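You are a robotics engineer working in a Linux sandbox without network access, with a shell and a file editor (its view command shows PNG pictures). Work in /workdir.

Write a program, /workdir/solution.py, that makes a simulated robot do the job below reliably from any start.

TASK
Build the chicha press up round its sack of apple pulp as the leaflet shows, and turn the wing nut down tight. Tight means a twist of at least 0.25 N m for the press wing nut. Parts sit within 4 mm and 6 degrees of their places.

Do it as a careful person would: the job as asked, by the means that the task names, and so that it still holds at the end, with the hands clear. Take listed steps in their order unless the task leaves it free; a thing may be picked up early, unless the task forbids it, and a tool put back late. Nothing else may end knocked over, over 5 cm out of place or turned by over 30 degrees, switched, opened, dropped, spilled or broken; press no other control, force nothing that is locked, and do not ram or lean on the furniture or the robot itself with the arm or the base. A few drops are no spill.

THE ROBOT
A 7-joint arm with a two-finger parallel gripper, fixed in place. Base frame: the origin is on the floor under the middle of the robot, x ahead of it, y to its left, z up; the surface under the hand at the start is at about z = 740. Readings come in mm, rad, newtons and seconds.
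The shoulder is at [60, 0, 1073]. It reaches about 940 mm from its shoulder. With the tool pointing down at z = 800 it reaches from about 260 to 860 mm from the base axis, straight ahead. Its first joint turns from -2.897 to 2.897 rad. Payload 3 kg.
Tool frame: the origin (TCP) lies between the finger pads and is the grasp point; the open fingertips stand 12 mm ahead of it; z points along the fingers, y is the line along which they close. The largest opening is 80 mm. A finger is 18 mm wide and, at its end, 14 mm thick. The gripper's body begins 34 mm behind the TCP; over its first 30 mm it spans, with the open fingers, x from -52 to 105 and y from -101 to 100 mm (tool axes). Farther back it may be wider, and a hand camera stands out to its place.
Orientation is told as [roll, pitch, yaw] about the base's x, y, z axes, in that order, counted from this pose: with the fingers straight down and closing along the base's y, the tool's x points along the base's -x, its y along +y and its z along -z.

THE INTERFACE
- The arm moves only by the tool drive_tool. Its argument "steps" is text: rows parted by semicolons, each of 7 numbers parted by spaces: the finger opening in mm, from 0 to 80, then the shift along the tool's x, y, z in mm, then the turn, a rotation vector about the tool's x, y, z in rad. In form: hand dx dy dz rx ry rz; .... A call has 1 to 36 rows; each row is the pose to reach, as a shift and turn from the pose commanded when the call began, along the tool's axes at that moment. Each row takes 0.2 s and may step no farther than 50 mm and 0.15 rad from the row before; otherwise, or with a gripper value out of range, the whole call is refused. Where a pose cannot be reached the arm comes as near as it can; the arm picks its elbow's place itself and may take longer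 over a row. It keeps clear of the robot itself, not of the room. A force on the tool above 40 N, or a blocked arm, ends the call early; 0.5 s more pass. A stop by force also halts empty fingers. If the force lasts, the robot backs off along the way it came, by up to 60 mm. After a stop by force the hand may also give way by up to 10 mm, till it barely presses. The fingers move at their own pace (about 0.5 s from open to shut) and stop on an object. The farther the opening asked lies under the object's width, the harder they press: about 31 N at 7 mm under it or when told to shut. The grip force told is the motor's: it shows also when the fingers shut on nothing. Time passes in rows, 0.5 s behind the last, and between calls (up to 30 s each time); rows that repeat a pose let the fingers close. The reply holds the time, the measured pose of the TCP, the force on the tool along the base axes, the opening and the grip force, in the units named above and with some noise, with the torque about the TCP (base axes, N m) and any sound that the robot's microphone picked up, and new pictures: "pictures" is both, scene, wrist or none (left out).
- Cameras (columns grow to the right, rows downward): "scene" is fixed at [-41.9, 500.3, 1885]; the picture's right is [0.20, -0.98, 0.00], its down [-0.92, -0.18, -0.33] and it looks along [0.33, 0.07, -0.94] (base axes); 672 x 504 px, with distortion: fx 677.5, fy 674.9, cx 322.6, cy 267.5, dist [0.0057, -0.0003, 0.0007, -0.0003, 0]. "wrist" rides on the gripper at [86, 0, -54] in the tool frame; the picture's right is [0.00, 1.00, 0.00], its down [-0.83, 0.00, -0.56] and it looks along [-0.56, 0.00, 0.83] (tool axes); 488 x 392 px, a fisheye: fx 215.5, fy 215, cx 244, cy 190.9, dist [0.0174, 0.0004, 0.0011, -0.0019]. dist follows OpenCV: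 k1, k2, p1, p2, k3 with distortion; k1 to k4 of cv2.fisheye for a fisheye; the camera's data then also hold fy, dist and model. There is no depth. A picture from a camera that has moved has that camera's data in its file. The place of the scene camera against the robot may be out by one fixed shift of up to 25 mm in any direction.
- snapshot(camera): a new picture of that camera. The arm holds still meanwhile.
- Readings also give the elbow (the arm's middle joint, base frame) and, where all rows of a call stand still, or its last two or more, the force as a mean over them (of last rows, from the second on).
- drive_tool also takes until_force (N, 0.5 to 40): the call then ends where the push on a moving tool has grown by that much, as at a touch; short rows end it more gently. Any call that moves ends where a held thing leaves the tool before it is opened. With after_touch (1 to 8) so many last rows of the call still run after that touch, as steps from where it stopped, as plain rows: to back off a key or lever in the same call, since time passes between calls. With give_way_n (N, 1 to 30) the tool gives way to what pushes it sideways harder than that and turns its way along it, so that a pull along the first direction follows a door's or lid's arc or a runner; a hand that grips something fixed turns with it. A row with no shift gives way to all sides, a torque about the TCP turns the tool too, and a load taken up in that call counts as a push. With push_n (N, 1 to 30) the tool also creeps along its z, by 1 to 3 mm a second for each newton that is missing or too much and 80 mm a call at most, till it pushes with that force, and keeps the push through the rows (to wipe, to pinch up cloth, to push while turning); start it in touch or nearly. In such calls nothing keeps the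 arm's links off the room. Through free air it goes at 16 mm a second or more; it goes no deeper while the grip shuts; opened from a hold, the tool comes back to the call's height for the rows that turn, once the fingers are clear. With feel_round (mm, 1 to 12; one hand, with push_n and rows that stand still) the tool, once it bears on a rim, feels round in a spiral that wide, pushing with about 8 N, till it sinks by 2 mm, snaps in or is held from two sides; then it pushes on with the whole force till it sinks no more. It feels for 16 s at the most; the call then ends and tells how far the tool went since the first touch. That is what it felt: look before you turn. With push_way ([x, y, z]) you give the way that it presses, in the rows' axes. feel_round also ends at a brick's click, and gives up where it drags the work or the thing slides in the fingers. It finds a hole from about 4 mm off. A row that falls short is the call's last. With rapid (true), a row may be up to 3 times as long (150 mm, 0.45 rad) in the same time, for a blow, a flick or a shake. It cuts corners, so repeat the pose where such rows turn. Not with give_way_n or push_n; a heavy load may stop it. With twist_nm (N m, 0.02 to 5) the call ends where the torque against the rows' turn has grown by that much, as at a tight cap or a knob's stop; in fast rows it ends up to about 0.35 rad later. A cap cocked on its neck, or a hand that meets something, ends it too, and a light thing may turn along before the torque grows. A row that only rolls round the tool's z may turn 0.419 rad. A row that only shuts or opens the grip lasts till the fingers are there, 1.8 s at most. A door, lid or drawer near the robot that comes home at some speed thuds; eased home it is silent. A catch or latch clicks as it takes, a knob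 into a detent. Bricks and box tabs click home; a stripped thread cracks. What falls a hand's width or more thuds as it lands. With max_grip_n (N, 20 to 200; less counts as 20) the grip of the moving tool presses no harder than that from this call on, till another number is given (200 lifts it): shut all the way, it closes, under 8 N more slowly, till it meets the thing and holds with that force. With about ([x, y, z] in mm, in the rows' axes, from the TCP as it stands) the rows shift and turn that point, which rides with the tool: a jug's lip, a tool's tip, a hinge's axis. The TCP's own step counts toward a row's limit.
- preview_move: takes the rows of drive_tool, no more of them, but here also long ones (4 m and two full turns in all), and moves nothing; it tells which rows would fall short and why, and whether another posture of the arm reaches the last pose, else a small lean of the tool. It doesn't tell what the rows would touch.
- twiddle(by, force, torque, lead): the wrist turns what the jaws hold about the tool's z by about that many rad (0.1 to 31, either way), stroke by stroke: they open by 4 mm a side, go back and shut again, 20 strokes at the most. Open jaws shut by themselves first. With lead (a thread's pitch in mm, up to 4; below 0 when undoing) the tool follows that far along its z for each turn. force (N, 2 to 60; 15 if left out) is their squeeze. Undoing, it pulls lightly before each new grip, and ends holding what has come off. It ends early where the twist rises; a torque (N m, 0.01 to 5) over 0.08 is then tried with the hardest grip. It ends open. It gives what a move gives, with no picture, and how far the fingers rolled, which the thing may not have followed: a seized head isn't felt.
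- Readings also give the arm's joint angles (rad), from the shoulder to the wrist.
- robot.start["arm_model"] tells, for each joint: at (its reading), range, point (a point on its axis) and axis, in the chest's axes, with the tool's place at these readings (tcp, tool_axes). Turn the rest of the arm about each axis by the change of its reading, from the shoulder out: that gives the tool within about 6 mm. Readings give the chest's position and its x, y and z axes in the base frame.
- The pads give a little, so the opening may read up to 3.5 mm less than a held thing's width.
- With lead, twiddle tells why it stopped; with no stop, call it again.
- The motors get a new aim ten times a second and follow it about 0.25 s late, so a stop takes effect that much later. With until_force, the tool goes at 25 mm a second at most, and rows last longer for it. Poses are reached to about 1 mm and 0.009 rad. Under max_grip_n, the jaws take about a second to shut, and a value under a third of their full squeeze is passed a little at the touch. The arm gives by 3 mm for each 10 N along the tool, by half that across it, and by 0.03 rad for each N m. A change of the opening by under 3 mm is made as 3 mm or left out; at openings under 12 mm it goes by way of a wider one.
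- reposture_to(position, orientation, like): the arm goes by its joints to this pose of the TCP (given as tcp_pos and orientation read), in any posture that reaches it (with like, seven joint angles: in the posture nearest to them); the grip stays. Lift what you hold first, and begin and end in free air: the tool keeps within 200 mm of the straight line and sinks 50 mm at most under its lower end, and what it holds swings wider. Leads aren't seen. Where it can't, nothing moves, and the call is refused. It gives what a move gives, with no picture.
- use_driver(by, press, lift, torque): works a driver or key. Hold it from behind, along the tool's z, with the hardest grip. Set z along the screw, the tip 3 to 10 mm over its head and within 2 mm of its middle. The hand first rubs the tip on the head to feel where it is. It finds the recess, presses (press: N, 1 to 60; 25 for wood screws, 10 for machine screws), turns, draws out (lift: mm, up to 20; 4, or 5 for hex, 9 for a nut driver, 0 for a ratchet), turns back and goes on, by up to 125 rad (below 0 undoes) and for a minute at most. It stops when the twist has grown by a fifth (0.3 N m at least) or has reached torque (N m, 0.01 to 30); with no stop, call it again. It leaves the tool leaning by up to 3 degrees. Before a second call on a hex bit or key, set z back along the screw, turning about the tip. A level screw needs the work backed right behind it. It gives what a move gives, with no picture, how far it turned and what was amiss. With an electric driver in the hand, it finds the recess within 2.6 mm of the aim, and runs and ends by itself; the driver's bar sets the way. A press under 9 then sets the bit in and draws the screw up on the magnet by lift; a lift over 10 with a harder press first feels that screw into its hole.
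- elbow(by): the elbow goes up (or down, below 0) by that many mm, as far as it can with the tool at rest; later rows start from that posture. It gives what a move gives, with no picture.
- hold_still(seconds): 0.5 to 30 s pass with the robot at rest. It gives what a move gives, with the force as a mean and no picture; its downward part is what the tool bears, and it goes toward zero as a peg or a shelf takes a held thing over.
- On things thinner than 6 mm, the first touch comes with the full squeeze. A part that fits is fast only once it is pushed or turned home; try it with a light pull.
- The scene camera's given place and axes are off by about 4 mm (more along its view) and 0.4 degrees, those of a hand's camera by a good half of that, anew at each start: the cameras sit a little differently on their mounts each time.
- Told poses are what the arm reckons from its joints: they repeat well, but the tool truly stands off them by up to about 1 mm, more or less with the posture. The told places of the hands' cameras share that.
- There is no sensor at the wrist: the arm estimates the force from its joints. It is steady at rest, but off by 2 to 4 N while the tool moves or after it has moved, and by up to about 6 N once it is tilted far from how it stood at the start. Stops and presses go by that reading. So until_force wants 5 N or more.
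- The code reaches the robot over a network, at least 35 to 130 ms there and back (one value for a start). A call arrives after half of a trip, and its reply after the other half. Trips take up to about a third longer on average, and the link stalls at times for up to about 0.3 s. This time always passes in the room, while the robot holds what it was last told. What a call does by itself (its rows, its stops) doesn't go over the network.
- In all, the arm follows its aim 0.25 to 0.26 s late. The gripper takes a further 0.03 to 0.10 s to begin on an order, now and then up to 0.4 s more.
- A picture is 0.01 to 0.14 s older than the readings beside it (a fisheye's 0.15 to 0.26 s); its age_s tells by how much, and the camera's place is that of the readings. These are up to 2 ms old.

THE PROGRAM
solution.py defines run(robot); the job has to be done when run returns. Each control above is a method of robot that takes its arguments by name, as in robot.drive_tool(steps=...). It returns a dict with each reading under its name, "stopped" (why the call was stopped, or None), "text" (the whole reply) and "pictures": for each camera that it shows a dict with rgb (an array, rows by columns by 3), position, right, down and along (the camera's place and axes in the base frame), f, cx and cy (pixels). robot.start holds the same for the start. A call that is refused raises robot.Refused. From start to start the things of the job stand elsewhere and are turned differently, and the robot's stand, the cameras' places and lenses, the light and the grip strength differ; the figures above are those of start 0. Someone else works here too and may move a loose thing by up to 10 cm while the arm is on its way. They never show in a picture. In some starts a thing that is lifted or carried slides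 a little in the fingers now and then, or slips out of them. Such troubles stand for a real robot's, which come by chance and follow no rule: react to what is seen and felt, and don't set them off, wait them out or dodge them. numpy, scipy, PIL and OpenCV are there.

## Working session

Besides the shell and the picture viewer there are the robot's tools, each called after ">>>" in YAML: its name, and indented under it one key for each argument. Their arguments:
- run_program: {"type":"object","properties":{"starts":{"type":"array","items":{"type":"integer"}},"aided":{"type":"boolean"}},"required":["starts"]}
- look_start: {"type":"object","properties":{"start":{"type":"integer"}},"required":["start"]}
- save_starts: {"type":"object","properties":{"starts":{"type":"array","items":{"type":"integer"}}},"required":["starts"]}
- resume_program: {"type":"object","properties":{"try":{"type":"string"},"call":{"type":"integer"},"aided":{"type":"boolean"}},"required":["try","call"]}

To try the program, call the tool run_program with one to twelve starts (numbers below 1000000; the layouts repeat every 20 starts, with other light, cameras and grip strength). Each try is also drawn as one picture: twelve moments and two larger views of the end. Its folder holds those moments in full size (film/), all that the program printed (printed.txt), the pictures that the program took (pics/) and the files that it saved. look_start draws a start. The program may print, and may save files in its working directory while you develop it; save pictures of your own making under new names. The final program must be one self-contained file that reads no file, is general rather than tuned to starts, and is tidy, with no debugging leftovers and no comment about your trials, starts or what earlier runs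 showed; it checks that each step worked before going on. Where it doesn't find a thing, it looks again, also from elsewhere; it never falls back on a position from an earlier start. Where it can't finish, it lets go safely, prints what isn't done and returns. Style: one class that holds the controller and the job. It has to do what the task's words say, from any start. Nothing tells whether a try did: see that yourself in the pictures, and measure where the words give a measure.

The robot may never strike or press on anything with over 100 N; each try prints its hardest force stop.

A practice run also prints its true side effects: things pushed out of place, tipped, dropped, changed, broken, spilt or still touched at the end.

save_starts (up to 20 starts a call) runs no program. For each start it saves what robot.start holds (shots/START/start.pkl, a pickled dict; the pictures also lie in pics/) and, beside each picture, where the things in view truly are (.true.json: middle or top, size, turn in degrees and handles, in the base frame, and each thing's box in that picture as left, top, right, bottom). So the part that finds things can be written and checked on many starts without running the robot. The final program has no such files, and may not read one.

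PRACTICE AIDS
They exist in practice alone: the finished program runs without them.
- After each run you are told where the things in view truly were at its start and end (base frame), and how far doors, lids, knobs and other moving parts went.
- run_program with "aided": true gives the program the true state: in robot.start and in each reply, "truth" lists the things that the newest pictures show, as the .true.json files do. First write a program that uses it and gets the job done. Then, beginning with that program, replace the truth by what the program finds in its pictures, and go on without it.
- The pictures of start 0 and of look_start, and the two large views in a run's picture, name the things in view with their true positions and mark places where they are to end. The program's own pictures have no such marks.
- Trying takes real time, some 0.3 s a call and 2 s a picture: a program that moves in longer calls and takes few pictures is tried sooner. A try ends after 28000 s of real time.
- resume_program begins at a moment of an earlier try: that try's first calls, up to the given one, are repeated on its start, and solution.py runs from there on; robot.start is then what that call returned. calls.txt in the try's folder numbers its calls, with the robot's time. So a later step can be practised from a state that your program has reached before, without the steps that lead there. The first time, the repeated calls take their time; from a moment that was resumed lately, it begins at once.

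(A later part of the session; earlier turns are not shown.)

```bash
cd /workdir && cat src/00_head.py src/10_arm.py
```

```text
"""Builds the chicha press: staves, hoop, half plates, blocks, washer and wing nut.

Parts are found by fitting their shapes to the edges in the hand camera's pictures.
Every grasp and path is checked against those shapes before the arm takes it.
Units are mm, rad and N; a pose is a pair (rotation matrix, position).
"""
import contextlib
import dataclasses
import functools
import itertools
from types import SimpleNamespace as Record

import cv2
import numpy as np
from scipy.spatial import cKDTree
from scipy.spatial.transform import Rotation

X, Y, Z = np.eye(3)
DOWN = np.diag([-1.0, 1.0, -1.0])       # the tool's axes at orientation zero
TABLE = 740.0
TIP = 12.3                              # fingertips ahead of the TCP
UPPER_ARM, FOREARM, WRIST_OFFSET, HAND_LENGTH = 326.6, 392.8, 88.0, 207.0
UPPER_ARM_KINK, FOREARM_KINK = 0.255, 0.212
NEUTRAL, WOOD, BROWN, RED = range(4)    # colour classes

# The ends of the edges that the hand camera sees on a finger, in the tool's axes from the pad's face.
FINGER_EDGES = [((6.7, 9.5, 9.3), (6.8, 0, 9)), ((6.8, 10.1, 8.3), (7.4, 10, -4.8)), ((6, 9.1, -6.4), (-7, 8.2, -7.3)),
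                ((-8, 6.9, -7.7), (-8.2, 0, -7.5)), ((7.2, 15, 7.9), (7.2, 15.2, -5)),
                ((7.4, 16.3, -7), (8.6, 26.1, -23.4)), ((-8.4, 8, -9.3), (-9.9, 13.7, -18.1))]

# The press, from the table up; its x axis points along the spout.
POCKET_RADIUS, POCKET_FLOOR, POCKET_MOUTH = 63.5, 50.0, 71.0
SACK_TOP, SPINDLE_TOP = 126.0, 230.0
STAVE_LENGTH = 115.0
HOOP_SEAT, NOTCH_FLOOR, WASHER_TOP, THREAD_START = 149.0, 149.0, 206.0, 219.5
TWIST = 0.8                             # N m on the nut: what is asked, and a margin for the reading's error

STOCK = dict(leaflet=1, rack=2, stave=10, block=2, plate=2, nut=1, hoop=1, washer=1)
FAR = 5000
LOOKOUT = 310.0                         # a height above the table that clears all things
WORK_AREA = (250, 600)                  # how far the table reaches in front of the press, and beside it
AWKWARD = 14                            # the cost from which a part is better set down and taken anew
# How far a pose may be off: shifts along x, y, z, then turns about them.
FLAT = np.array([10, 10, 0, 0, 0, 0.2])
FREE = np.array([4, 4, 4, 0.08, 0.08, 0.08])
MOUNT = np.array([2, 2, 4, 0.004, 0.004, 0.004])
IN_HAND = np.array([1.5, 0.3, 1.5, 0.02, 0.04, 0.02])


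class Trouble(Exception):
    """A step did not go as it should."""


class Failure(Exception):
    """The job can't be finished."""


@dataclasses.dataclass(eq=False)
class Place:
    """Somewhere to put a part."""
    kind: str
    poses: list                         # any of these will do
    way: list                           # the way in, as (offset outward, rise)
    leeway: float                       # the height from which the part finds its seat alone
    outward: tuple = (1.0, 0.0, 0.0)
    drops: tuple = (0,)                 # heights at which the fingers may let go
    spreads: tuple = (5,)               # how far they may open there
    limit: float = AWKWARD              # the highest cost of a plan that leads here
    tilted: bool = False
    tries: int = 0


def turn(vector):
    return Rotation.from_rotvec(vector).as_matrix()


def turn_vector(matrix):
    return Rotation.from_matrix(matrix).as_rotvec()


def unit(v):
    return v / (np.linalg.norm(v, axis=-1, keepdims=True) + 1e-9)


def heading(v):
    return np.arctan2(v[1], v[0])


def wrap(angle, low=-np.pi):
    return (angle - low) % (2 * np.pi) + low


def compose(a, b):
    return a[0] @ b[0], a[0] @ b[1] + a[1]


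def inverse(a):
    return a[0].T, -a[0].T @ a[1]


def shifted(pose, by):
    return pose[0], pose[1] + by


def solve(rows, offsets, weights, reach, prior, moved):
    """The step that best meets weighted equations, outliers aside, and draws back what has been moved before."""
    step = np.zeros(len(prior))
    for _ in range(4):
        weighted = rows.T * (weights / (1 + ((offsets - rows @ step) * 3 / reach) ** 2))
        step = np.linalg.solve(weighted @ rows + np.diag(prior), weighted @ offsets - prior * moved)
    return step


def camera_pose(picture):
    left, _, right = np.linalg.svd(np.array([picture['right'], picture['down'], picture['along']], float).T)
    return left @ right, np.array(picture['position'], float)


def solid(low, high, radius=np.inf, bore=0.0, axes=np.eye(3), at=(0, 0, 0)):
    """A box, cut down to a cylinder or tube about its own z axis where radii are given."""
    return Record(low=np.array(low, float), high=np.array(high, float), radius=radius, bore=bore,
                  axes=axes, at=np.array(at, float))


def tube(radius, bottom, top, bore=0.0, **placing):
    return solid((-radius - 1, -radius - 1, bottom), (radius + 1, radius + 1, top), radius, bore, **placing)


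def gap_to(s, points):
    """Distance of points from a solid, negative inside it."""
    p = (points - s.at) @ s.axes
    d = np.maximum(s.low - p, p - s.high)
    if np.isfinite(s.radius):
        r = np.hypot(p[..., 0], p[..., 1])
        ring = np.maximum(r - s.radius, s.bore - r if s.bore else -np.inf)
        d = np.stack([np.maximum(ring, d[..., :2].max(-1)), d[..., 2]], -1)
    return np.linalg.norm(np.maximum(d, 0), axis=-1) + np.minimum(d.max(-1), 0)


def ray_to(s, origin, rays):
    """How far rays go till they meet a solid; infinite where they miss it."""
    o, d = (origin - s.at) @ s.axes, rays @ s.axes + 1e-9
    a, b = (s.low - o) / d, (s.high - o) / d
    enter, leave = np.minimum(a, b).max(-1), np.maximum(a, b).min(-1)
    if np.isfinite(s.radius):
        flat = (d[..., :2] ** 2).sum(-1)
        nearest = -(d[..., :2] @ o[:2]) / flat
        miss = o[:2] @ o[:2] - nearest ** 2 * flat
        half = np.sqrt(np.maximum(s.radius ** 2 - miss, 0) / flat)
        enter, leave = np.maximum(enter, nearest - half), np.minimum(leave, nearest + half)
        half = np.sqrt(np.maximum(s.bore ** 2 - miss, 0) / flat)
        enter = np.where(abs(enter - nearest) < half, nearest + half, enter)
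    return np.where((enter < leave) & (enter > 0), enter, np.inf)


def between(a, b, step):
    """The middles of equal pieces of a line, each about a step long."""
    a, b = np.asarray(a, float), np.asarray(b, float)
    n = max(1, int(round(np.linalg.norm(b - a) / step)))
    return a + np.multiply.outer((np.arange(n) + 0.5) / n, b - a)


def line(a, b, face, other, step, smooth=0.0):
    """Edge samples, each as point, tangent, the normals of both faces, and a flag for rounds."""
    tangent = unit(np.subtract(b, a, dtype=float))
    return [np.r_[p, tangent, face, other, smooth] for p in between(a, b, step)]


def turned_rows(rows, axes):
    """Samples whose leading columns are vectors, with those vectors turned."""
    width = rows.shape[1] // 3 * 3
    return np.hstack([(rows[:, :width].reshape(-1, 3) @ axes.T).reshape(-1, width), rows[:, width:]])


def outline(s, step):
    """Edge samples and surface samples (point, normal) of one solid, in its part's frame."""
    edges, skin, ends = [], [], ((s.low, -1), (s.high, 1))
    for i, j, k in ((0, 1, 2), (1, 2, 0), (2, 0, 1)):
        u, v, w = np.eye(3)[[i, j, k]]
        for (first, a), (second, b) in itertools.product(ends, ends):
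            corner = first[j] * v + second[k] * w
            edges += line(corner + s.low[i] * u, corner + s.high[i] * u, a * v, b * w, step)
        for (end, a), p, q in itertools.product(ends, between(s.low[j] * v, s.high[j] * v, 7),
                                                between(s.low[k] * w, s.high[k] * w, 7)):
            skin.append(np.r_[end[i] * u + p + q, a * u])
    for radius, side in ((s.radius, 1), (s.bore, -1)):
        if not 0 < radius < np.inf:
            continue
        count = max(12, int(2 * np.pi * radius / step))
        left, right = turn(np.pi / count * Z), turn(-np.pi / count * Z)
        for out in turn(np.outer(np.arange(count) * 2 * np.pi / count, Z)) @ X:
            for end, a in ends:
                edges.append(np.r_[radius * out + end[2] * Z, np.cross(Z, out), side * out, a * Z, 0])
            foot, top = radius * out + s.low[2] * Z, radius * out + s.high[2] * Z
            skin += [np.r_[p, side * out] for p in between(foot, top, 7)]
            if side > 0 and s.high[2] - s.low[2] > radius:
                edges += line(foot, top, left @ out, right @ out, step, 1.0)
    edges, skin = turned_rows(np.array(edges), s.axes), turned_rows(np.array(skin), s.axes)
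    edges[:, :3] += s.at
    skin[:, :3] += s.at
    return edges[abs(gap_to(s, edges[:, :3])) < 0.05], skin[abs(gap_to(s, skin[:, :3])) < 0.05]


def shape(solids, colour, step, period=np.pi, rests=(np.eye(3),), lines=(), unseen=(), mirror=None):
    """A kind of thing: its solids, its visible edges and surface, and the ways it lies on a table.

    Turned over about the height of its mirror, a thing looks much the same.
    """
    def outside(points):
        return np.min([gap_to(s, points) for s in solids], 0) > 0.1
    edges, skin = (np.vstack(rows) for rows in zip(*(outline(s, step) for s in solids)))
    points, tangents = edges[:, :3], edges[:, 3:6]
    first, second = edges[:, 6:9], edges[:, 9:12]
    edges = edges[outside(points + 0.5 * first - 0.2 * second) & outside(points + 0.5 * second - 0.2 * first)
                  | (edges[:, 12] > 0) & outside(points + 0.3 * (first + second))]
    skin = skin[outside(skin[:, :3] + 0.5 * skin[:, 3:])]
    cloud = np.vstack([edges[edges[:, 12] == 0, :3], skin[:, :3]] + [outline(s, 8)[1][:, :3] for s in unseen])
    edges = np.vstack([edges, *lines])
    shuffle = np.random.default_rng(0).permutation
    extent = np.ptp(cloud, axis=0)
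    return Record(solids=list(solids), bulk=[*solids, *unseen], edges=shuffle(edges), skin=shuffle(skin), cloud=cloud,
                  middle=cloud.min(0) + extent / 2, span=extent.max() / 2, long_axis=extent.argmax(), mirror=mirror,
                  colour=colour, period=period or 1e-3, rests=rests, size=np.linalg.norm(cloud, axis=1).max())


def press_shape():
    rim = POCKET_MOUTH
    pocket = (line((76.4, -22, rim), (76.4, 22, rim), X, Z, 9) + line((71.2, -16, rim), (71.2, 16, rim), -X, Z, 8)
              + line((76.4, -22, POCKET_FLOOR), (76.4, 22, POCKET_FLOOR), X, X, 11)
              + line((60, 17.8, rim), (70, 17.8, rim), -Y, Z, 5) + line((60, -17.8, rim), (70, -17.8, rim), Y, Z, 5))
    lines = [turned_rows(np.array(pocket), turn(k * np.pi / 5 * Z)) for k in range(10)]
    feet = [solid((90, -15, 0), (124, 15, 6), axes=turn(a * Z)) for a in np.radians([60, 180, 300])]
    solids = [tube(105.5, 44.5, 66, bore=101.4), tube(101.5, 44.5, POCKET_FLOOR), tube(51.2, 70, SACK_TOP + 0.7),
              tube(7.6, SACK_TOP, SPINDLE_TOP), solid((104, -12, 44), (135, 12, 52)), *feet]
    unseen = [tube(54.5, 70, SACK_TOP - 6), tube(78, POCKET_FLOOR, rim - 1, bore=73), tube(98, 0, 44)]
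    return shape(solids, RED, 9, 2 * np.pi, lines=lines, unseen=unseen)


def shapes():
    """All kinds of things. An origin lies in the part's foot, or in its middle where it has no top side."""
    along_x, on_x, on_y = turn(np.pi / 2 * Y), turn(np.pi / 2 * X), turn(np.pi / 2 * Y)
    wings = dict(axes=along_x, at=(0, 0, 17))
    plate = [solid((-56, 0.5, 0), (-8.8, 56, 12), 55.5), solid((8.8, 0.5, 0), (56, 56, 12), 55.5),
             solid((-8.8, 9, 0), (8.8, 56, 12), 55.5), solid((-40, 22, 12), (40, 36.4, 23)),
             solid((-9, 22, 23), (9, 36.4, 31)), solid((-40, 22, 23), (-33, 36.4, 31)), solid((33, 22, 23), (40, 36.4, 31))]
    rack = [solid((-130, -29, 0), (130, 29, 8))] + [
        solid((max(x - 20.5, -130), -29, 8), (min(x + 20.5, 130), 29, 24)) for x in range(-135, 136, 54)]
    return dict(
        press=press_shape(),
        leaflet=shape([solid((-1, -210, 0), (0, 210, 297), axes=turn(-np.pi / 6 * Y), at=(0, 0, 6))], None, 14, 2 * np.pi,
                      unseen=[solid((-150, -210, 0), (-5, 210, 4))]),
        rack=shape(rack, WOOD, 14),
        stave=shape([solid((-16, -5.5, -57.5), (16, 5.5, 57.5))], WOOD, 6, rests=(np.eye(3), on_x, on_y)),
        block=shape([solid((-11, -42, -22.5), (11, 42, 22.5))], BROWN, 6, rests=(np.eye(3), on_y, on_x)),
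        plate=shape(plate, WOOD, 5, 2 * np.pi, mirror=6),
        hoop=shape([tube(77.5, 16, 19, bore=59.5), tube(77.5, 0, 16, bore=73)], NEUTRAL, 7, None, mirror=9.5),
        washer=shape([tube(28, -6, 6, bore=9.5)], NEUTRAL, 4, None),
        nut=shape([tube(18, 0, 28, bore=8.3), tube(6.5, -48, -17, **wings), tube(6.5, 17, 48, **wings),
                   tube(8.5, -61, -48, **wings), tube(8.5, 48, 61, **wings)], RED, 4, mirror=15))


def pinches(centre, closing, up, width, half, leans, anchors, backs, flips=(1,), cost=0.0):
    """Grasps across two parallel faces, as tool poses in the part's frame, with the cost of a small hold."""
    across, found = np.cross(closing, up), []
    pad = np.array(list(itertools.product(np.linspace(-8, 8, 17), (0,), np.linspace(-5, 11, 17))))
    for lean, (sideways, high), back, flip in itertools.product(np.radians(leans), anchors, backs, flips):
        along = -np.cos(lean) * up - np.sin(lean) * across
        axes = np.array([np.cross(flip * closing, along), flip * closing, along]).T
        point = sideways * across + high * up - back * along
        touched = pad @ axes.T + point
        area = ((abs(touched @ across) <= half[0]) & (abs(touched @ up) <= half[1])).sum()
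        if area >= 48:
            found.append(Record(pose=(axes, point + centre), width=width, cost=cost + max(0, (150 - area) / 45) ** 2))
    return found


def both_ways(*degrees):
    return (0, *degrees, *(-d for d in degrees))


def grasps():
    """For each kind of part, its grasps and the turns that leave it looking the same.

    Awkward grasps serve only to free a part or to turn it over.
    """
    box = np.array([np.eye(3), *turn(np.pi * np.eye(3))])
    round_ = turn(np.outer(np.arange(24) * np.pi / 12, Z))
    wide, slight, steep = both_ways(15, 30, 45, 60, 75, 90), both_ways(10, 20, 30, 45), both_ways(20, 35, 48, 60)
    centred, awkward = [(0, 0)], functools.partial(pinches, flips=(1, -1), cost=AWKWARD)
    along_stave = [(0, 51.5), (0, 38), (0, 20)]
    stave = (pinches(0, X, Z, 32, (5.5, 57.5), (*wide, 8, -8, 22, -22), along_stave, (0, 7, 9.5, 12, 14.5, 16))
             + pinches(0, Y, Z, 11, (16, 57.5), wide, along_stave, (0, 8, 16), cost=2))
    block = (pinches(0, X, Z, 22, (42, 22.5), wide, [(y, 14) for y in both_ways(15, 30, 36)], (0, 5, 11))
             + pinches(0, Z, X, 45, (42, 11), wide, [(y, 0) for y in both_ways(20, 34)], (5, 12)))
    plate = (pinches(29 * Y + 27 * Z, X, Z, 18, (7, 4), (*slight, 4, -4), centred, (8.3, 8.9, 10, 11.2, 12.2), (1, -1))
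             + pinches(29.2 * Y + 18 * Z, Y, Z, 14, (40, 5), slight, [(x, 0) for x in both_ways(25)], (8, 11), (1, -1))
             + awkward(46 * Y + 6 * Z, Z, Y, 12, (20, 9), steep, centred, (5, 11)))
    for side in (1, -1):
        plate += awkward((32 * side, 11, 6), Z, -Y, 12, (22, 10.5), wide, [(-9 * side, 0), (14 * side, 0)], (4, 12))
        for up in (Z, -Z):
            plate += awkward((18 * side, 27.7, 6), Y, up, 54, (9, 6), steep, centred, (2, 9))
    hoop = (pinches(68.5 * X + 9.5 * Z, X, Z, 18, (9, 9.5), both_ways(15, 30, 40, 45, 50, 55), centred, (4, 6, 8, 10), (1, -1))
            + awkward(75 * X + 8 * Z, X, -Z, 5, (9, 8), steep, centred, (6, 10))
            + awkward(70 * X + 9.5 * Z, Z, X, 19, (12, 7.5), steep, centred, (0, 7)))
    washer = (pinches(0, X, Z, 56, (9, 6), both_ways(10, 20), centred, (8.2, 9.5, 11))
              + pinches(0, X, Z, 56, (9, 6), both_ways(30, 45, 55)[1:], [(0, 2), (0, 3.5), (0, 5)], (9,), cost=2)
              + pinches(0, X, Z, 56, (9, 6), (70, 90), centred, (4, 10), cost=AWKWARD)
              + pinches(19 * X, Z, X, 12, (12, 9), (0,), centred, (0, 8), cost=AWKWARD))
    nut = pinches(14 * Z, Y, Z, 36, (9, 14), (0,), centred, (2, 7))
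    for skew, up in itertools.product(turn(np.outer(np.radians(both_ways(20, 35)), Z)), (Z, -Z)):
        nut += pinches(14 * Z, skew @ Y, up, 36, (9, 14), slight, centred, (6, 14), cost=AWKWARD)
    for roll in turn(np.outer(np.arange(12) * np.pi / 6, X)):
        nut += awkward(36 * X + 17 * Z, roll @ Y, roll @ Z, 13, (11, 6), steep, centred, (5,))
    return dict(stave=(stave, box), block=(block, box), plate=(plate, box[:1]), hoop=(hoop, round_),
                washer=(washer, np.concatenate([round_, round_ @ box[1]])), nut=(nut, box[::3]))


def corners(solids):
    return np.array([corner for s in solids for corner in itertools.product(*zip(s.low, s.high))])


@functools.lru_cache
def hand_solids(opening):
    """The gripper with its camera and flange, in the tool's frame; the fingers come first."""
    solids = []
    for top, end, width, thickness in ((-4, TIP, 9, 14.5), (-18, -4, 10, 21), (-34, -18, 10.5, 27)):
        solids += [solid((-width, opening / 2, top), (width, opening / 2 + thickness, end)),
                   solid((-width, -opening / 2 - thickness, top), (width, -opening / 2, end))]
    return solids + [solid((-18, -101, -72), (18, 101, -34)), solid((-24, -104, -105), (24, 104, -72)),
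                     solid((-52, -16, -100), (-18, 16, -45)), solid((18, -5, -125), (45, 5, -85)),
                     solid((45, -5, -110), (70, 5, -72)), solid((68, -12, -92), (112, 12, -49)),
                     tube(47, -265, -100), solid((0, -90, -160), (60, 0, -103))]


class PressBuilder:
    """The arm's controller, its eyes, and the job."""


    def __init__(self, robot):
        self.robot = robot
        self.shapes, self.grasps = shapes(), grasps()
        self.things, self.seen_on_table, self.places, self.mishaps = [], [], [], []
        self.held = self.press = None
        self.mount, self.white = np.zeros(6), np.zeros(2)
        self.random = np.random.default_rng(0)
        self.note(robot.start)
        self.asked = min(self.opening, 80.0)
        self.lens = compose(inverse(self.tool), camera_pose(robot.start['pictures']['wrist']))
        self.shoulder = np.add(robot.start['chest position'], robot.start['arm_model']['point'][0])
        self.roll_range = robot.start['arm_model']['range'][6]

    # ------------------------------------------------------------------ moving

    def note(self, reply):
        """Takes in a reply's readings and tells whether the call was stopped."""
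        self.set_tool((Rotation.from_euler('xyz', reply['orientation']).as_matrix() @ DOWN, np.array(reply['tcp_pos'], float)))
        self.opening, self.joints, self.reply = reply['grip_width'], np.array(reply['joint angles']), reply
        return bool(reply['stopped'])

    def set_tool(self, pose):
        self.tool = pose
        if self.held:
            self.held.part.pose = compose(pose, self.held.pose)

    def send(self, rows, **limits):
        steps = ';'.join(' '.join(f'{v:.4f}' for v in (self.asked, *row)) for row in rows)
        return self.note(self.robot.drive_tool(steps=steps, **limits))

    def drive(self, poses, pace=45.0, **limits):
        """Takes the tool through poses at a pace in mm per row; tells whether it was stopped."""
        path, last = [], self.tool
        for pose in poses:
            shift, spin = pose[1] - last[1], turn_vector(pose[0] @ last[0].T)
            count = max(1, int(np.ceil(max(np.linalg.norm(shift) / pace, np.linalg.norm(spin) / 0.125))))
            path += [(turn(spin * k / count) @ last[0], last[1] + shift * k / count) for k in range(1, count + 1)]
            last = pose
        while path:
            local = [compose(inverse(self.tool), pose) for pose in path[:36]]
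            rows = list(itertools.takewhile(lambda row: np.linalg.norm(row[3:]) < 1.8,
                                            (np.r_[shift, turn_vector(axes)] for axes, shift in local)))
            if np.linalg.norm(rows[0][:3]) > 50 or np.linalg.norm(rows[0][3:]) > 0.15:
                raise Trouble('the arm does not follow its path')
            if self.send(rows, **limits):
                return True
            path = path[len(rows):]
        return False

    def settle(self, pose, tolerance=0.6):
        """Corrects the tool's pose till the foot of the held part, or the TCP, is where it should be."""
        point = np.zeros(3)
        if self.held:
            cloud = self.held.part.shape.cloud @ self.held.pose[0].T + self.held.pose[1]
            heights = cloud @ pose[0][2]
            point = cloud[heights < heights.min() + 3].mean(0)
        for _ in range(2):
            error = (self.tool[0] - pose[0]) @ point + self.tool[1] - pose[1]
            if np.linalg.norm(error * (1, 1, 0.5)) < tolerance:
                break
            self.drive([pose, pose], 10)

    def set_opening(self, width):
        self.asked = float(np.clip(width, 0, 80))
        self.send([np.zeros(6)] * 2)

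    def look(self):
        """A new view from the hand camera."""
        picture = self.robot.snapshot(camera='wrist')['pictures']['wrist']
        self.set_tool(compose(camera_pose(picture), inverse(self.lens)))
        return self.make_view(picture, self.tool)

    def posture(self, axes, points):
        """How the arm stands, with its elbow well up, for one tool pose or many, and how much that strains it."""
        def dot(a, b):
            return (a * b).sum(-1)

        def mix(a, b, angle):
            return np.cos(angle)[..., None] * a + np.sin(angle)[..., None] * b

        along = axes[..., None, :, 2]
        foot = points[..., None, :] - HAND_LENGTH * along - self.shoulder
        level = unit(np.cross(Z, foot))
        ahead = unit(np.cross(along, level))
        link = mix(ahead, np.cross(along, ahead), np.linspace(-1.5, 1.5, 21))
        side, wrist = np.cross(link, along), foot - WRIST_OFFSET * link
        reach, straight, level = np.linalg.norm(wrist, axis=-1), unit(wrist), unit(np.cross(Z, wrist))
        up = np.cross(straight, level)
        dip = np.arccos(np.clip((reach ** 2 + FOREARM ** 2 - UPPER_ARM ** 2) / (2 * reach * FOREARM), -1, 1))
        sine = dot(straight, side) / np.tan(dip + FOREARM_KINK) / np.hypot(dot(up, side), dot(level, side))
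        swivel = np.arcsin(np.clip(sine, -1, 1)) - np.arctan2(dot(up, side), dot(level, side))
        up = mix(up, level, swivel)
        fore, hinge = mix(straight, -up, dip + FOREARM_KINK), np.cross(up, straight)
        bend = np.arctan2(dot(fore, link), dot(fore, along))
        twist = np.arctan2(dot(np.cross(hinge, side), fore), dot(hinge, side))
        middle = np.mean(self.roll_range)
        roll = wrap(np.arctan2(dot(axes[..., None, :, 0], side), -dot(axes[..., None, :, 0], link)), middle - np.pi)
        excess = np.maximum([(reach - 685) / 10, (240 - reach) / 10, (-0.3 - bend) / 0.1, (abs(twist) - 1.0) / 0.3,
                             (abs(swivel) - 0.15) / 0.3, (abs(sine) > 1) * 9.0], 0)
        strain = np.where(excess.max(0) > 2.2, np.inf, (excess ** 2).sum(0))
        elbow = wrist - FOREARM * mix(straight, -up, dip)
        lift = np.arctan2(dot(elbow, np.cross(level, Z)), elbow[..., 2]) - UPPER_ARM_KINK
        joints = [np.arctan2(wrist[..., 1], wrist[..., 0]), lift, 0 * lift, np.arccos(fore[..., 2]) - lift, twist, bend, roll]
        strain_at_roll = np.maximum((abs(roll - middle) - np.ptp(self.roll_range) / 2 + 0.3) / 0.25, 0) ** 2
        table = np.concatenate([np.stack([strain + strain_at_roll, reach, *joints], -1), wrist + self.shoulder, side, fore], -1)
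        best = ((excess[2:] ** 2).sum(0) + swivel ** 2 + 0.05 * twist ** 2).argmin(-1)
        table = np.take_along_axis(table, best[..., None, None], -2)[..., 0, :]
        wrist, side, fore = np.split(table[..., 9:], 3, -1)
        balls = np.stack([wrist, wrist + 75 * side, wrist + 65 * side - 90 * fore, wrist - 130 * fore, wrist - 230 * fore], -2)
        return Record(strain=table[..., 0], reach=table[..., 1], joints=table[..., 2:9], balls=balls)

    def to_polar(self, pose, roll=None):
        """A tool pose as azimuth, radius and height round the shoulder, lean (two numbers) and spin."""
        offset = pose[1] - self.shoulder
        axes = turn(-heading(offset) * Z) @ pose[0]
        lean = unit(np.cross(-Z, axes[:, 2])) * np.arccos(np.clip(-axes[2, 2], -1, 1))
        roll = self.posture(*pose).joints[6] if roll is None else roll
        spin = wrap(heading(-turn(-lean) @ axes[:, 0]), -roll - np.pi)
        return np.array([heading(offset), np.hypot(*offset[:2]), pose[1][2], lean[0], lean[1], spin])

    def from_polar(self, polar):
        azimuth, radius, height, forward, sideways, spin = polar
        facing = turn(azimuth * Z)
        return (facing @ turn([forward, sideways, 0]) @ turn(spin * Z) @ DOWN,
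                self.shoulder * [1, 1, 0] + facing @ (radius, 0, height))

    def cloud(self, without=()):
        """Points on all the things that stand about."""
        skipped = [*without, self.held and self.held.part]
        return np.vstack([np.full((1, 3), 1e4)] + [t.shape.cloud @ t.pose[0].T + t.pose[1] for t in self.things
                                                   if not any(t is other for other in skipped)])

    def room(self, pose, opening, cloud):
        """The gaps that the fingers, and the rest of the hand and arm, keep from a cloud and from the table."""
        local = (cloud - pose[1]) @ pose[0]
        balls = self.posture(*pose).balls
        tall = cloud[cloud[:, 2] > balls[:, 2].min() - 90]
        arm = np.linalg.norm(tall[:, None] - balls, axis=2).min(initial=balls[:, 2].min() - TABLE) - 68
        solids, gaps = hand_solids(round(opening)), []
        for group in (solids[:6], solids[6:]):
            low, high = np.min([s.low for s in group], 0), np.max([s.high for s in group], 0)
            near = local[((local > low - 25) & (local < high + 25)).all(1)]
            lowest = min(np.minimum(pose[0][2] * s.low, pose[0][2] * s.high).sum() for s in group)
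            gaps.append(min([gap_to(s, near).min(initial=25) for s in group] + [pose[1][2] + lowest - TABLE + 2.5]))
        return gaps[0], min(gaps[1], arm)

    def free_gap(self, pose, cloud):
        """The gap that the hand and what it holds keep from everything else."""
        gap = min(self.room(pose, self.opening, cloud))
        if self.held:
            form, (axes, origin) = self.held.part.shape, compose(pose, self.held.pose)
            gap = min(gap, (form.cloud @ axes[2]).min() + origin[2] - TABLE, self.clearance(form, (axes, origin), cloud))
        return gap

    @staticmethod
    def clearance(form, pose, cloud):
        """The gap between a cloud and a shape in some pose, negative where they overlap."""
        near = (cloud[np.linalg.norm(cloud - pose[1], axis=1) < form.size + 25] - pose[1]) @ pose[0]
        return min(gap_to(s, near).min(initial=25) for s in form.bulk)

    def within_reach(self, polar, least=222, most=708):
        """A polar pose as a plain one, moved in or out till the wrist is so far from the shoulder."""
        for _ in range(3):
            reach = self.posture(*self.from_polar(polar)).reach
            if least <= reach <= most:
                break
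            polar = polar + np.eye(6)[1] * (np.clip(reach, least, most) - reach)
        return self.from_polar(polar)

    @staticmethod
    def sweep(first, last):
        """Polar poses in even steps from one to another."""
        change = last - first
        length = np.linalg.norm(change[:3] * [max(first[1], last[1]), 1, 1])
        count = np.ceil(max(length / 40, (abs(change[0] + change[5]) + np.linalg.norm(change[3:5])) / 0.115, 1))
        return np.linspace(first, last, int(count) + 1)

    def route(self, goal):
        """A path to a pose that goes up, across and down with room to spare. A held part is turned first and kept low."""
        first, last = self.to_polar(self.tool, self.joints[6]), self.to_polar(goal)
        cloud, ends = self.cloud(), np.array([first, last])
        ends[:, 2] = ends[:, 2].min() if self.held else ends[:, 2].max()
        across = self.sweep(*ends)
        if self.held:
            early = 1 - len(self.sweep(*(ends * [1, 1, 1, 1, 1, 0]))) / len(across)
            turned = np.r_[ends[0, :5], ends[0, 5] + max(early, 0) * (ends[1, 5] - ends[0, 5])]
            across = np.vstack([self.sweep(ends[0], turned)[:-1], self.sweep(turned, ends[1])])
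        spare = 20 if len(across) > 3 else min(20, self.free_gap(self.tool, cloud) - 1, self.free_gap(goal, cloud) - 1)
        for polar in across[1:-1]:
            while polar[2] < TABLE + 450 and self.free_gap(self.within_reach(polar), cloud) <= spare:
                polar[2] += 25
        across[[0, -1], 2] = first[2], last[2]
        steps = np.arange(len(across))
        slope = 45 * bool(self.held) * np.maximum(abs(steps - steps[:, None]) - 1, 0)
        across[:, 2] = (across[:, 2] - slope).max(1)
        path = [*self.sweep(first, across[0])[1:], *across[1:], *self.sweep(across[-1], last)[:-1]]
        return [self.within_reach(polar) for polar in path] + [goal, goal]

    def travel(self, goal, opening=None):
        """Goes through free air to a pose."""
        self.asked = self.asked if opening is None else opening
        stopped = self.drive(self.route(goal))
        if stopped or np.linalg.norm(self.tool[1] - goal[1]) > 8 or np.linalg.norm(turn_vector(self.tool[0] @ goal[0].T)) > 0.08:
            raise Trouble(f'the arm did not get to its goal ({self.reply["stopped"]})')
```

```bash
cd /workdir && cat src/20_vision.py
```

```text
    # ------------------------------------------------------------------ pictures

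    def make_view(self, picture, tool=None):
        """A picture made ready for fitting: colour classes and the directions of its edges."""
        rgb = np.asarray(picture['rgb'], np.uint8)
        view = Record(told=camera_pose(picture), rgb=rgb, tool=tool,
                      focal=np.array([picture['f'], picture.get('fy', picture['f'])]), opening=self.opening,
                      centre=np.array([picture['cx'], picture['cy']]), dist=np.array(picture.get('dist', [0] * 5)),
                      fisheye=picture.get('model') == 'fisheye')
        soft = np.log(cv2.GaussianBlur(rgb.astype(np.float32), (0, 0), 0.7) + 12)
        dx, dy = (cv2.Sobel(soft, cv2.CV_32F, *d, scale=0.125) for d in ((1, 0), (0, 1)))
        tensor = cv2.GaussianBlur(np.dstack([(dx * dx - dy * dy).sum(2), 2 * (dx * dy).sum(2),
                                             (dx * dx + dy * dy).sum(2)]), (0, 0), 0.8)
        view.depth = np.broadcast_to(np.uint16(FAR), rgb.shape[:2])
        view.flow = (127 * tensor[..., :2] / (tensor[..., 2:] + 0.035 ** 2)).astype(np.int8)
        self.update_view(view)
        return view

    def aim(self, views):
        """Corrects the told poses of the hand camera by its calibration."""
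        for view in views:
            view.axes, view.position = view.told[0].T, view.told[1]
            if view.tool is not None:
                view.position = view.position + self.mount[:3] @ view.axes
                view.axes = turn(self.mount[3:]).T @ view.axes

    def update_view(self, view):
        """Applies the camera's calibration and white balance, and masks the hand."""
        self.aim([view])
        tint = self.tints(view) - self.white
        chroma = tint.sum(2)
        hue = tint[..., 1] / np.maximum(chroma, 1e-3)
        view.colours = (np.select([hue > 0.5, hue > 0.2], [WOOD, BROWN], RED) * (chroma > 0.27)).astype(np.uint8)
        view.blind = np.zeros(chroma.shape, np.uint8)
        if view.tool is not None:
            rows, columns = np.indices(chroma.shape)
            view.blind[np.hypot(columns - view.centre[0], rows - view.centre[1]) > 236] = 1
            for s in hand_solids(view.opening)[:6]:
                corners = np.array(list(itertools.product(*zip(s.low - 0.5, s.high + 0.5))))
                pixels = self.project(view, corners @ view.tool[0].T + view.tool[1])
                cv2.fillConvexPoly(view.blind, cv2.convexHull(np.rint(pixels).astype(np.int32)), 1)
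            body = np.c_[np.full(15, 19.0), np.linspace(-101, 101, 15), np.full(15, -32.0)]
            rim = np.vstack([self.project(view, body @ view.tool[0].T + view.tool[1]), [[600, 500], [-100, 500]]])
            cv2.fillPoly(view.blind, [np.rint(rim).astype(np.int32)], 1)
        view.blind[:2] = view.blind[-2:] = view.blind[:, :2] = view.blind[:, -2:] = 1

    @staticmethod
    def tints(view):
        """Log ratios of red to green and of green to blue."""
        return -np.diff(np.log(cv2.GaussianBlur(view.rgb.astype(np.float32), (0, 0), 0.8) + 4), axis=2)

    @staticmethod
    def project(view, points):
        q = (points - view.position) @ view.axes.T
        k = view.dist
        if view.fisheye:
            r = np.hypot(q[..., 0], q[..., 1]) + 1e-9
            angle = np.arctan2(r, q[..., 2])
            square = np.minimum(angle * angle, 2.5)
            scale = angle * (1 + square * (k[0] + square * (k[1] + square * (k[2] + square * k[3])))) / r
        else:
            scale = 1 / np.maximum(q[..., 2], 1.0)
            scale = scale * (1 + k[0] * (q[..., 0] ** 2 + q[..., 1] ** 2) * scale ** 2)
        return q[..., :2] * scale[..., None] * view.focal + view.centre

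    @staticmethod
    def pixel_index(view, pixels):
        height, width = view.blind.shape
        return (np.clip(pixels[..., 1] + 0.5, 0, height - 1).astype(int),
                np.clip(pixels[..., 0] + 0.5, 0, width - 1).astype(int))

    @staticmethod
    def depths(view, rays, things):
        """How far rays from the camera go till they meet one of these things."""
        depths = np.full(rays.shape[:-1], np.inf)
        for thing in things:
            axes, origin = thing.pose
            offset = origin - view.position
            near = offset @ offset - (rays @ offset) ** 2 < thing.shape.size ** 2
            if near.any():
                local = rays[near] @ axes
                depths[near] = np.min([depths[near]] + [ray_to(s, -offset @ axes, local) for s in thing.shape.bulk], 0)
        return depths

    def hidden(self, view, points, things):
        rays = points - view.position
        return self.depths(view, unit(rays), things) < np.linalg.norm(rays, axis=-1) - 1.5

    @staticmethod
    def rays(view, pixels):
        """The directions in which the hand camera sees these pixels."""
        flat = (pixels - view.centre) / view.focal
        angle = np.linalg.norm(flat, axis=-1, keepdims=True)
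        angle = angle / (1 + view.dist[0] * angle ** 2)
        return np.concatenate([unit(flat) * np.sin(angle), np.cos(angle)], -1) @ view.axes

    def shade(self, views):
        """Gives each view a depth picture of the things that are known."""
        for view in views:
            height, width = view.blind.shape
            rays = self.rays(view, np.dstack(np.meshgrid(np.arange(0.5, width, 2), np.arange(0.5, height, 2))))
            depth = cv2.erode(np.minimum(self.depths(view, rays, self.things), FAR).astype(np.uint16), np.ones((2, 2)))
            view.depth = cv2.resize(depth, (width, height), interpolation=cv2.INTER_NEAREST)

    def nearest_views(self, views, point, count):
        """The views that show a point best."""
        shown = [v for v in views if not v.blind[self.pixel_index(v, self.project(v, point))]]
        return sorted(shown, key=lambda v: np.linalg.norm(v.position - point))[:count]

    def colour_share(self, views, points, colour, fresh=False):
        """For each point, the share of the views in which it has this colour; fresh leaves known things out."""
        votes, weights = np.zeros(points.shape[:-1]), np.zeros(points.shape[:-1])
        for view in views:
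            index = self.pixel_index(view, self.project(view, points))
            distance, depth = np.linalg.norm(points - view.position, axis=-1), view.depth[index]
            right = view.colours[index] == colour
            weight = (view.blind[index] == 0) * (distance < depth + 4) * np.clip(2.5 - distance / 260, 0.02, 1)
            if fresh:
                weight *= np.where(right & (depth < FAR), 0.1, 1)
            votes += weight * right
            weights += weight
        return votes / np.maximum(weights, 0.7 if len(views) > 1 else 0.01)

    # ------------------------------------------------------------------ fitting shapes

    def edge_samples(self, view, edges, axes, origins):
        """Where edges show for one pose or many: points, pixels, unit normals and weights."""
        eye = np.einsum('...ij,...i->...j', axes, view.position - origins)
        first, second = (eye @ n.T > (n * edges[:, :3]).sum(1) for n in (edges[:, 6:9], edges[:, 9:12]))
        weights = np.where(first ^ second, 1.0, 0.5 * (first & (edges[:, 12] == 0)))
        back = np.swapaxes(axes, -1, -2)
        points = edges[:, :3] @ back + origins[..., None, :]
        pixels = self.project(view, points)
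        along = self.project(view, points + edges[:, 3:6] @ back) - pixels
        length = np.hypot(along[..., 0], along[..., 1]) + 1e-9
        scale = view.focal[0] / np.linalg.norm(origins - view.position, axis=-1)[..., None]
        weights = weights * np.minimum(length / scale, 1) * (view.blind[self.pixel_index(view, pixels)] == 0)
        return points, pixels, along[..., ::-1] * [-1, 1] / length[..., None], weights

    def edge_match(self, view, pixels, normals):
        """1 where the picture has an edge across the normal, -1 where it has one along it."""
        flow = view.flow[self.pixel_index(view, pixels)]
        u, v = normals[..., 0], normals[..., 1]
        return (flow[..., 0] * (u * u - v * v) + flow[..., 1] * (2 * u * v)) / 127

    def rate_poses(self, kind, axes, origins, views, samples):
        """How well each of many poses matches the edges in the views."""
        edges = self.shapes[kind].edges
        edges = edges[edges[:, 12] == 0][:samples].astype(np.float32)
        reach = 480 + self.shapes[kind].size
        totals, weights = np.zeros(len(origins)), np.full(len(origins), 0.4 * len(edges))
        for view in views:
            nearness = np.clip((reach - np.linalg.norm(origins - view.position, axis=1)) / 120, 0, 1)
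            near = np.flatnonzero(nearness * (view.blind[self.pixel_index(view, self.project(view, origins))] == 0))
            for batch in np.array_split(near, 1 + len(near) * len(edges) // 30000):
                points, pixels, normals, shown = self.edge_samples(view, edges, axes[batch], origins[batch])
                shown *= np.linalg.norm(points - view.position, axis=-1) < view.depth[self.pixel_index(view, pixels)] + 8
                totals[batch] += nearness[batch] * (shown * self.edge_match(view, pixels, normals)).sum(1)
                weights[batch] += nearness[batch] * shown.sum(1)
        return totals / weights

    def visible_edges(self, view, thing):
        points, pixels, normals, weights = self.edge_samples(view, thing.shape.edges, *thing.pose)
        seen = weights > 0.15
        seen[seen] = ~self.hidden(view, points[seen], [thing] + [t for t in self.things if t is not thing])
        return points[seen], pixels[seen], normals[seen], weights[seen]

    def match(self, thing, views):
        """How well a thing's edges and colour show where it is thought to be, and how much of it is in view."""
        total = weight = coloured = faces = 0.0
        skin = thing.shape.skin[:150]
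        points, outward = skin[:, :3] @ thing.pose[0].T + thing.pose[1], skin[:, 3:] @ thing.pose[0].T
        for view in views:
            _, pixels, normals, weights = self.visible_edges(view, thing)
            total += weights @ self.edge_match(view, pixels, normals)
            weight += weights.sum()
            index = self.pixel_index(view, self.project(view, points))
            facing = np.maximum((unit(view.position - points) * outward).sum(1), 0) * (view.blind[index] == 0)
            facing *= ~self.hidden(view, points, [thing] + [t for t in self.things if t is not thing])
            coloured += facing @ (view.colours[index] == thing.shape.colour)
            faces += facing.sum()
        return Record(edges=total / (weight + 2), colour=coloured / (faces + 1e-6), amount=weight)

    @staticmethod
    def find_edges(view, pixels, normals, reach):
        """The offset, in pixels along each normal, of the likeliest edge, and that edge's strength."""
        steps = np.arange(-reach - 1.5, reach + 1.6, 0.5)
        spots = pixels[:, None] + steps[:, None] * normals[:, None]
        image, side = view.rgb.astype(np.float32), (normals[:, ::-1] * [-1, 1])[:, None]
        profile = sum(cv2.remap(image, (spots + k * side).astype(np.float32), None, cv2.INTER_CUBIC,
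                                borderMode=cv2.BORDER_REPLICATE) for k in (-1.2, 0, 1.2)) / 3
        slope = np.linalg.norm(profile[:, 2:] - profile[:, :-2], axis=2)
        before, here, after = slope[:, :-2], slope[:, 1:-1], slope[:, 2:]
        contrast = here / (profile[:, 2:-2].mean(2) + 25) * (here >= before) * (here > after)
        merit = np.sqrt(np.minimum(contrast, 0.5)) * np.exp(-(steps[2:-2] / reach) ** 2)
        best = np.arange(len(pixels)), merit.argmax(1)
        fine = 0.25 * (before - after)[best] / np.minimum((before - 2 * here + after)[best], -1e-6)
        return steps[2:-2][best[1]] + np.clip(fine, -0.3, 0.3), contrast[best]

    def finger_edges(self, view):
        edges = np.array([edge for a, b in FINGER_EDGES for edge in line(a, b, X, X, 2)])
        ends = np.array([edges[:, :3], edges[:, :3] + edges[:, 3:6]]) + view.opening / 2 * Y
        points, ahead = np.hstack([ends, ends * (1, -1, 1)]) @ view.tool[0].T + view.tool[1]
        pixels = self.project(view, points)
        return points, pixels, unit(self.project(view, ahead) - pixels)[:, ::-1] * [-1, 1], np.full(len(points), 0.5)

    def edge_equations(self, view, samples, reach, pivot):
        """Linear equations for a thing's shift and turn, and for those of the camera on its mount."""
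        points, pixels, normals, weights = samples
        if not len(points):
            return np.zeros((0, 12)), np.zeros(0), np.zeros(0)
        offsets, contrast = self.find_edges(view, pixels, normals, reach)
        slope = np.stack([((self.project(view, points + 0.1 * e) - pixels) * normals).sum(1) for e in (X, Y, Z)], 1) * 10
        rows = np.hstack([slope, np.cross(points - pivot, slope),
                          -slope @ view.axes.T, -np.cross(points - view.position, slope) @ view.axes.T])
        return rows, offsets, weights * np.clip(contrast / 0.08 - 0.4, 0, 1)

    def fit(self, thing, views, slack=FLAT, reaches=(4, 3, 2, 1.5, 1.5), frame=None):
        """Moves a thing onto its edges in the views; slack is how far it may be off, along and about a frame."""
        axes, pivot = frame or (np.eye(3), self.middle(thing))
        basis, moved = np.kron(np.eye(2), axes) * slack, np.zeros(6)
        for reach in reaches:
            equations = [self.edge_equations(view, self.visible_edges(view, thing), reach, pivot) for view in views]
            rows, offsets, weights = map(np.concatenate, zip(*equations))
            step = solve(rows[:, :6] @ basis, offsets, weights, reach, np.full(6, 0.5), moved)
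            moved += step
            shift, spin = np.split(basis @ step, 2)
            thing.pose = turn(spin) @ thing.pose[0], turn(spin) @ (thing.pose[1] - pivot) + pivot + shift

    def hunt(self, thing, views, slack, frame=None):
        """Fits a thing that may be far off, starting from many poses about its own, and gives its rating."""
        axes, pivot = frame or (np.eye(3), self.middle(thing))
        first, tries = thing.pose, []
        for k in range(30):
            shift, spin = np.split(np.kron(np.eye(2), axes) @ (self.random.normal(size=6) * slack * np.sqrt(k / 10)), 2)
            thing.pose = compose((turn(spin), pivot + shift), shifted(first, -pivot))
            self.fit(thing, views, slack, (12, 8, 5, 3, 2, 1.5) if k else (5, 3, 2, 1.5), frame)
            tries.append((self.rating(thing, views) + 0.05 * (k == 0), -k, thing.pose))
        thing.pose = max(tries)[2]
        return self.rating(thing, views)

    def fit_mount(self, views):
        """Fits the hand camera's place on its mount to the fingers and the press; tells how well both then match."""
        press, prior = self.press, np.r_[0.01, 0.01, 10, (0.5 / MOUNT) ** 2]
        for reach in (8, 6, 5, 4, 3, 3, 2, 2, 1.5):
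            self.aim(views)
            equations = []
            for view in views:
                rows, offsets, weights = self.edge_equations(view, self.finger_edges(view), reach, press.pose[1])
                equations += [(rows * (np.arange(12) > 5), offsets, weights),
                              self.edge_equations(view, self.visible_edges(view, press), reach, press.pose[1])]
            rows, offsets, weights = map(np.concatenate, zip(*equations))
            step = solve(np.delete(rows, [2, 3, 4], 1), offsets, weights, reach, prior, np.r_[0, 0, 0, self.mount])
            press.pose = turn(step[2] * Z) @ press.pose[0], press.pose[1] + (*step[:2], 0)
            self.mount = self.mount + step[3:]
        self.aim(views)
        fingers = np.mean([self.edge_match(view, *self.finger_edges(view)[1:3]) for view in views])
        return fingers + self.match(press, views).edges

    def calibrate(self, views):
        """Keeps the best of many fits of the mount."""
        near = [view for view in views if np.linalg.norm(view.position - self.press.pose[1]) < 450]
        first, tries = self.press.pose, []
        for k in range(12):
            self.mount, self.press.pose = self.random.normal(size=6) * MOUNT * min(k / 4, 1), first
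            tries.append((self.fit_mount(near), k, self.mount, self.press.pose))
        self.mount, self.press.pose = max(tries)[2:]
        for view in views:
            self.update_view(view)

    def thing(self, kind, pose):
        return Record(kind=kind, shape=self.shapes[kind], pose=pose, place=None, doubtful=True, score=1.0)

    def balance_white(self, views, centre):
        """Takes the table's colour as neutral."""
        points = self.grid(centre, 250, 10) + TABLE * Z
        tints = np.vstack([self.tints(v)[self.pixel_index(v, self.project(v, points))][
            v.blind[self.pixel_index(v, self.project(v, points))] == 0] for v in views])
        self.white = np.median(tints[tints.sum(1) < np.percentile(tints.sum(1), 20) + 0.12], 0)
        for view in views:
            self.update_view(view)

    @staticmethod
    def grid(centre, radius, step):
        """Points at height zero that cover a disc."""
        ticks = np.arange(-(radius // step), radius // step + 1) * step
        offsets = np.array([(x, y, 0.0) for x in ticks for y in ticks if x * x + y * y <= radius * radius])
        return offsets + np.array([centre[0], centre[1], 0.0])
```

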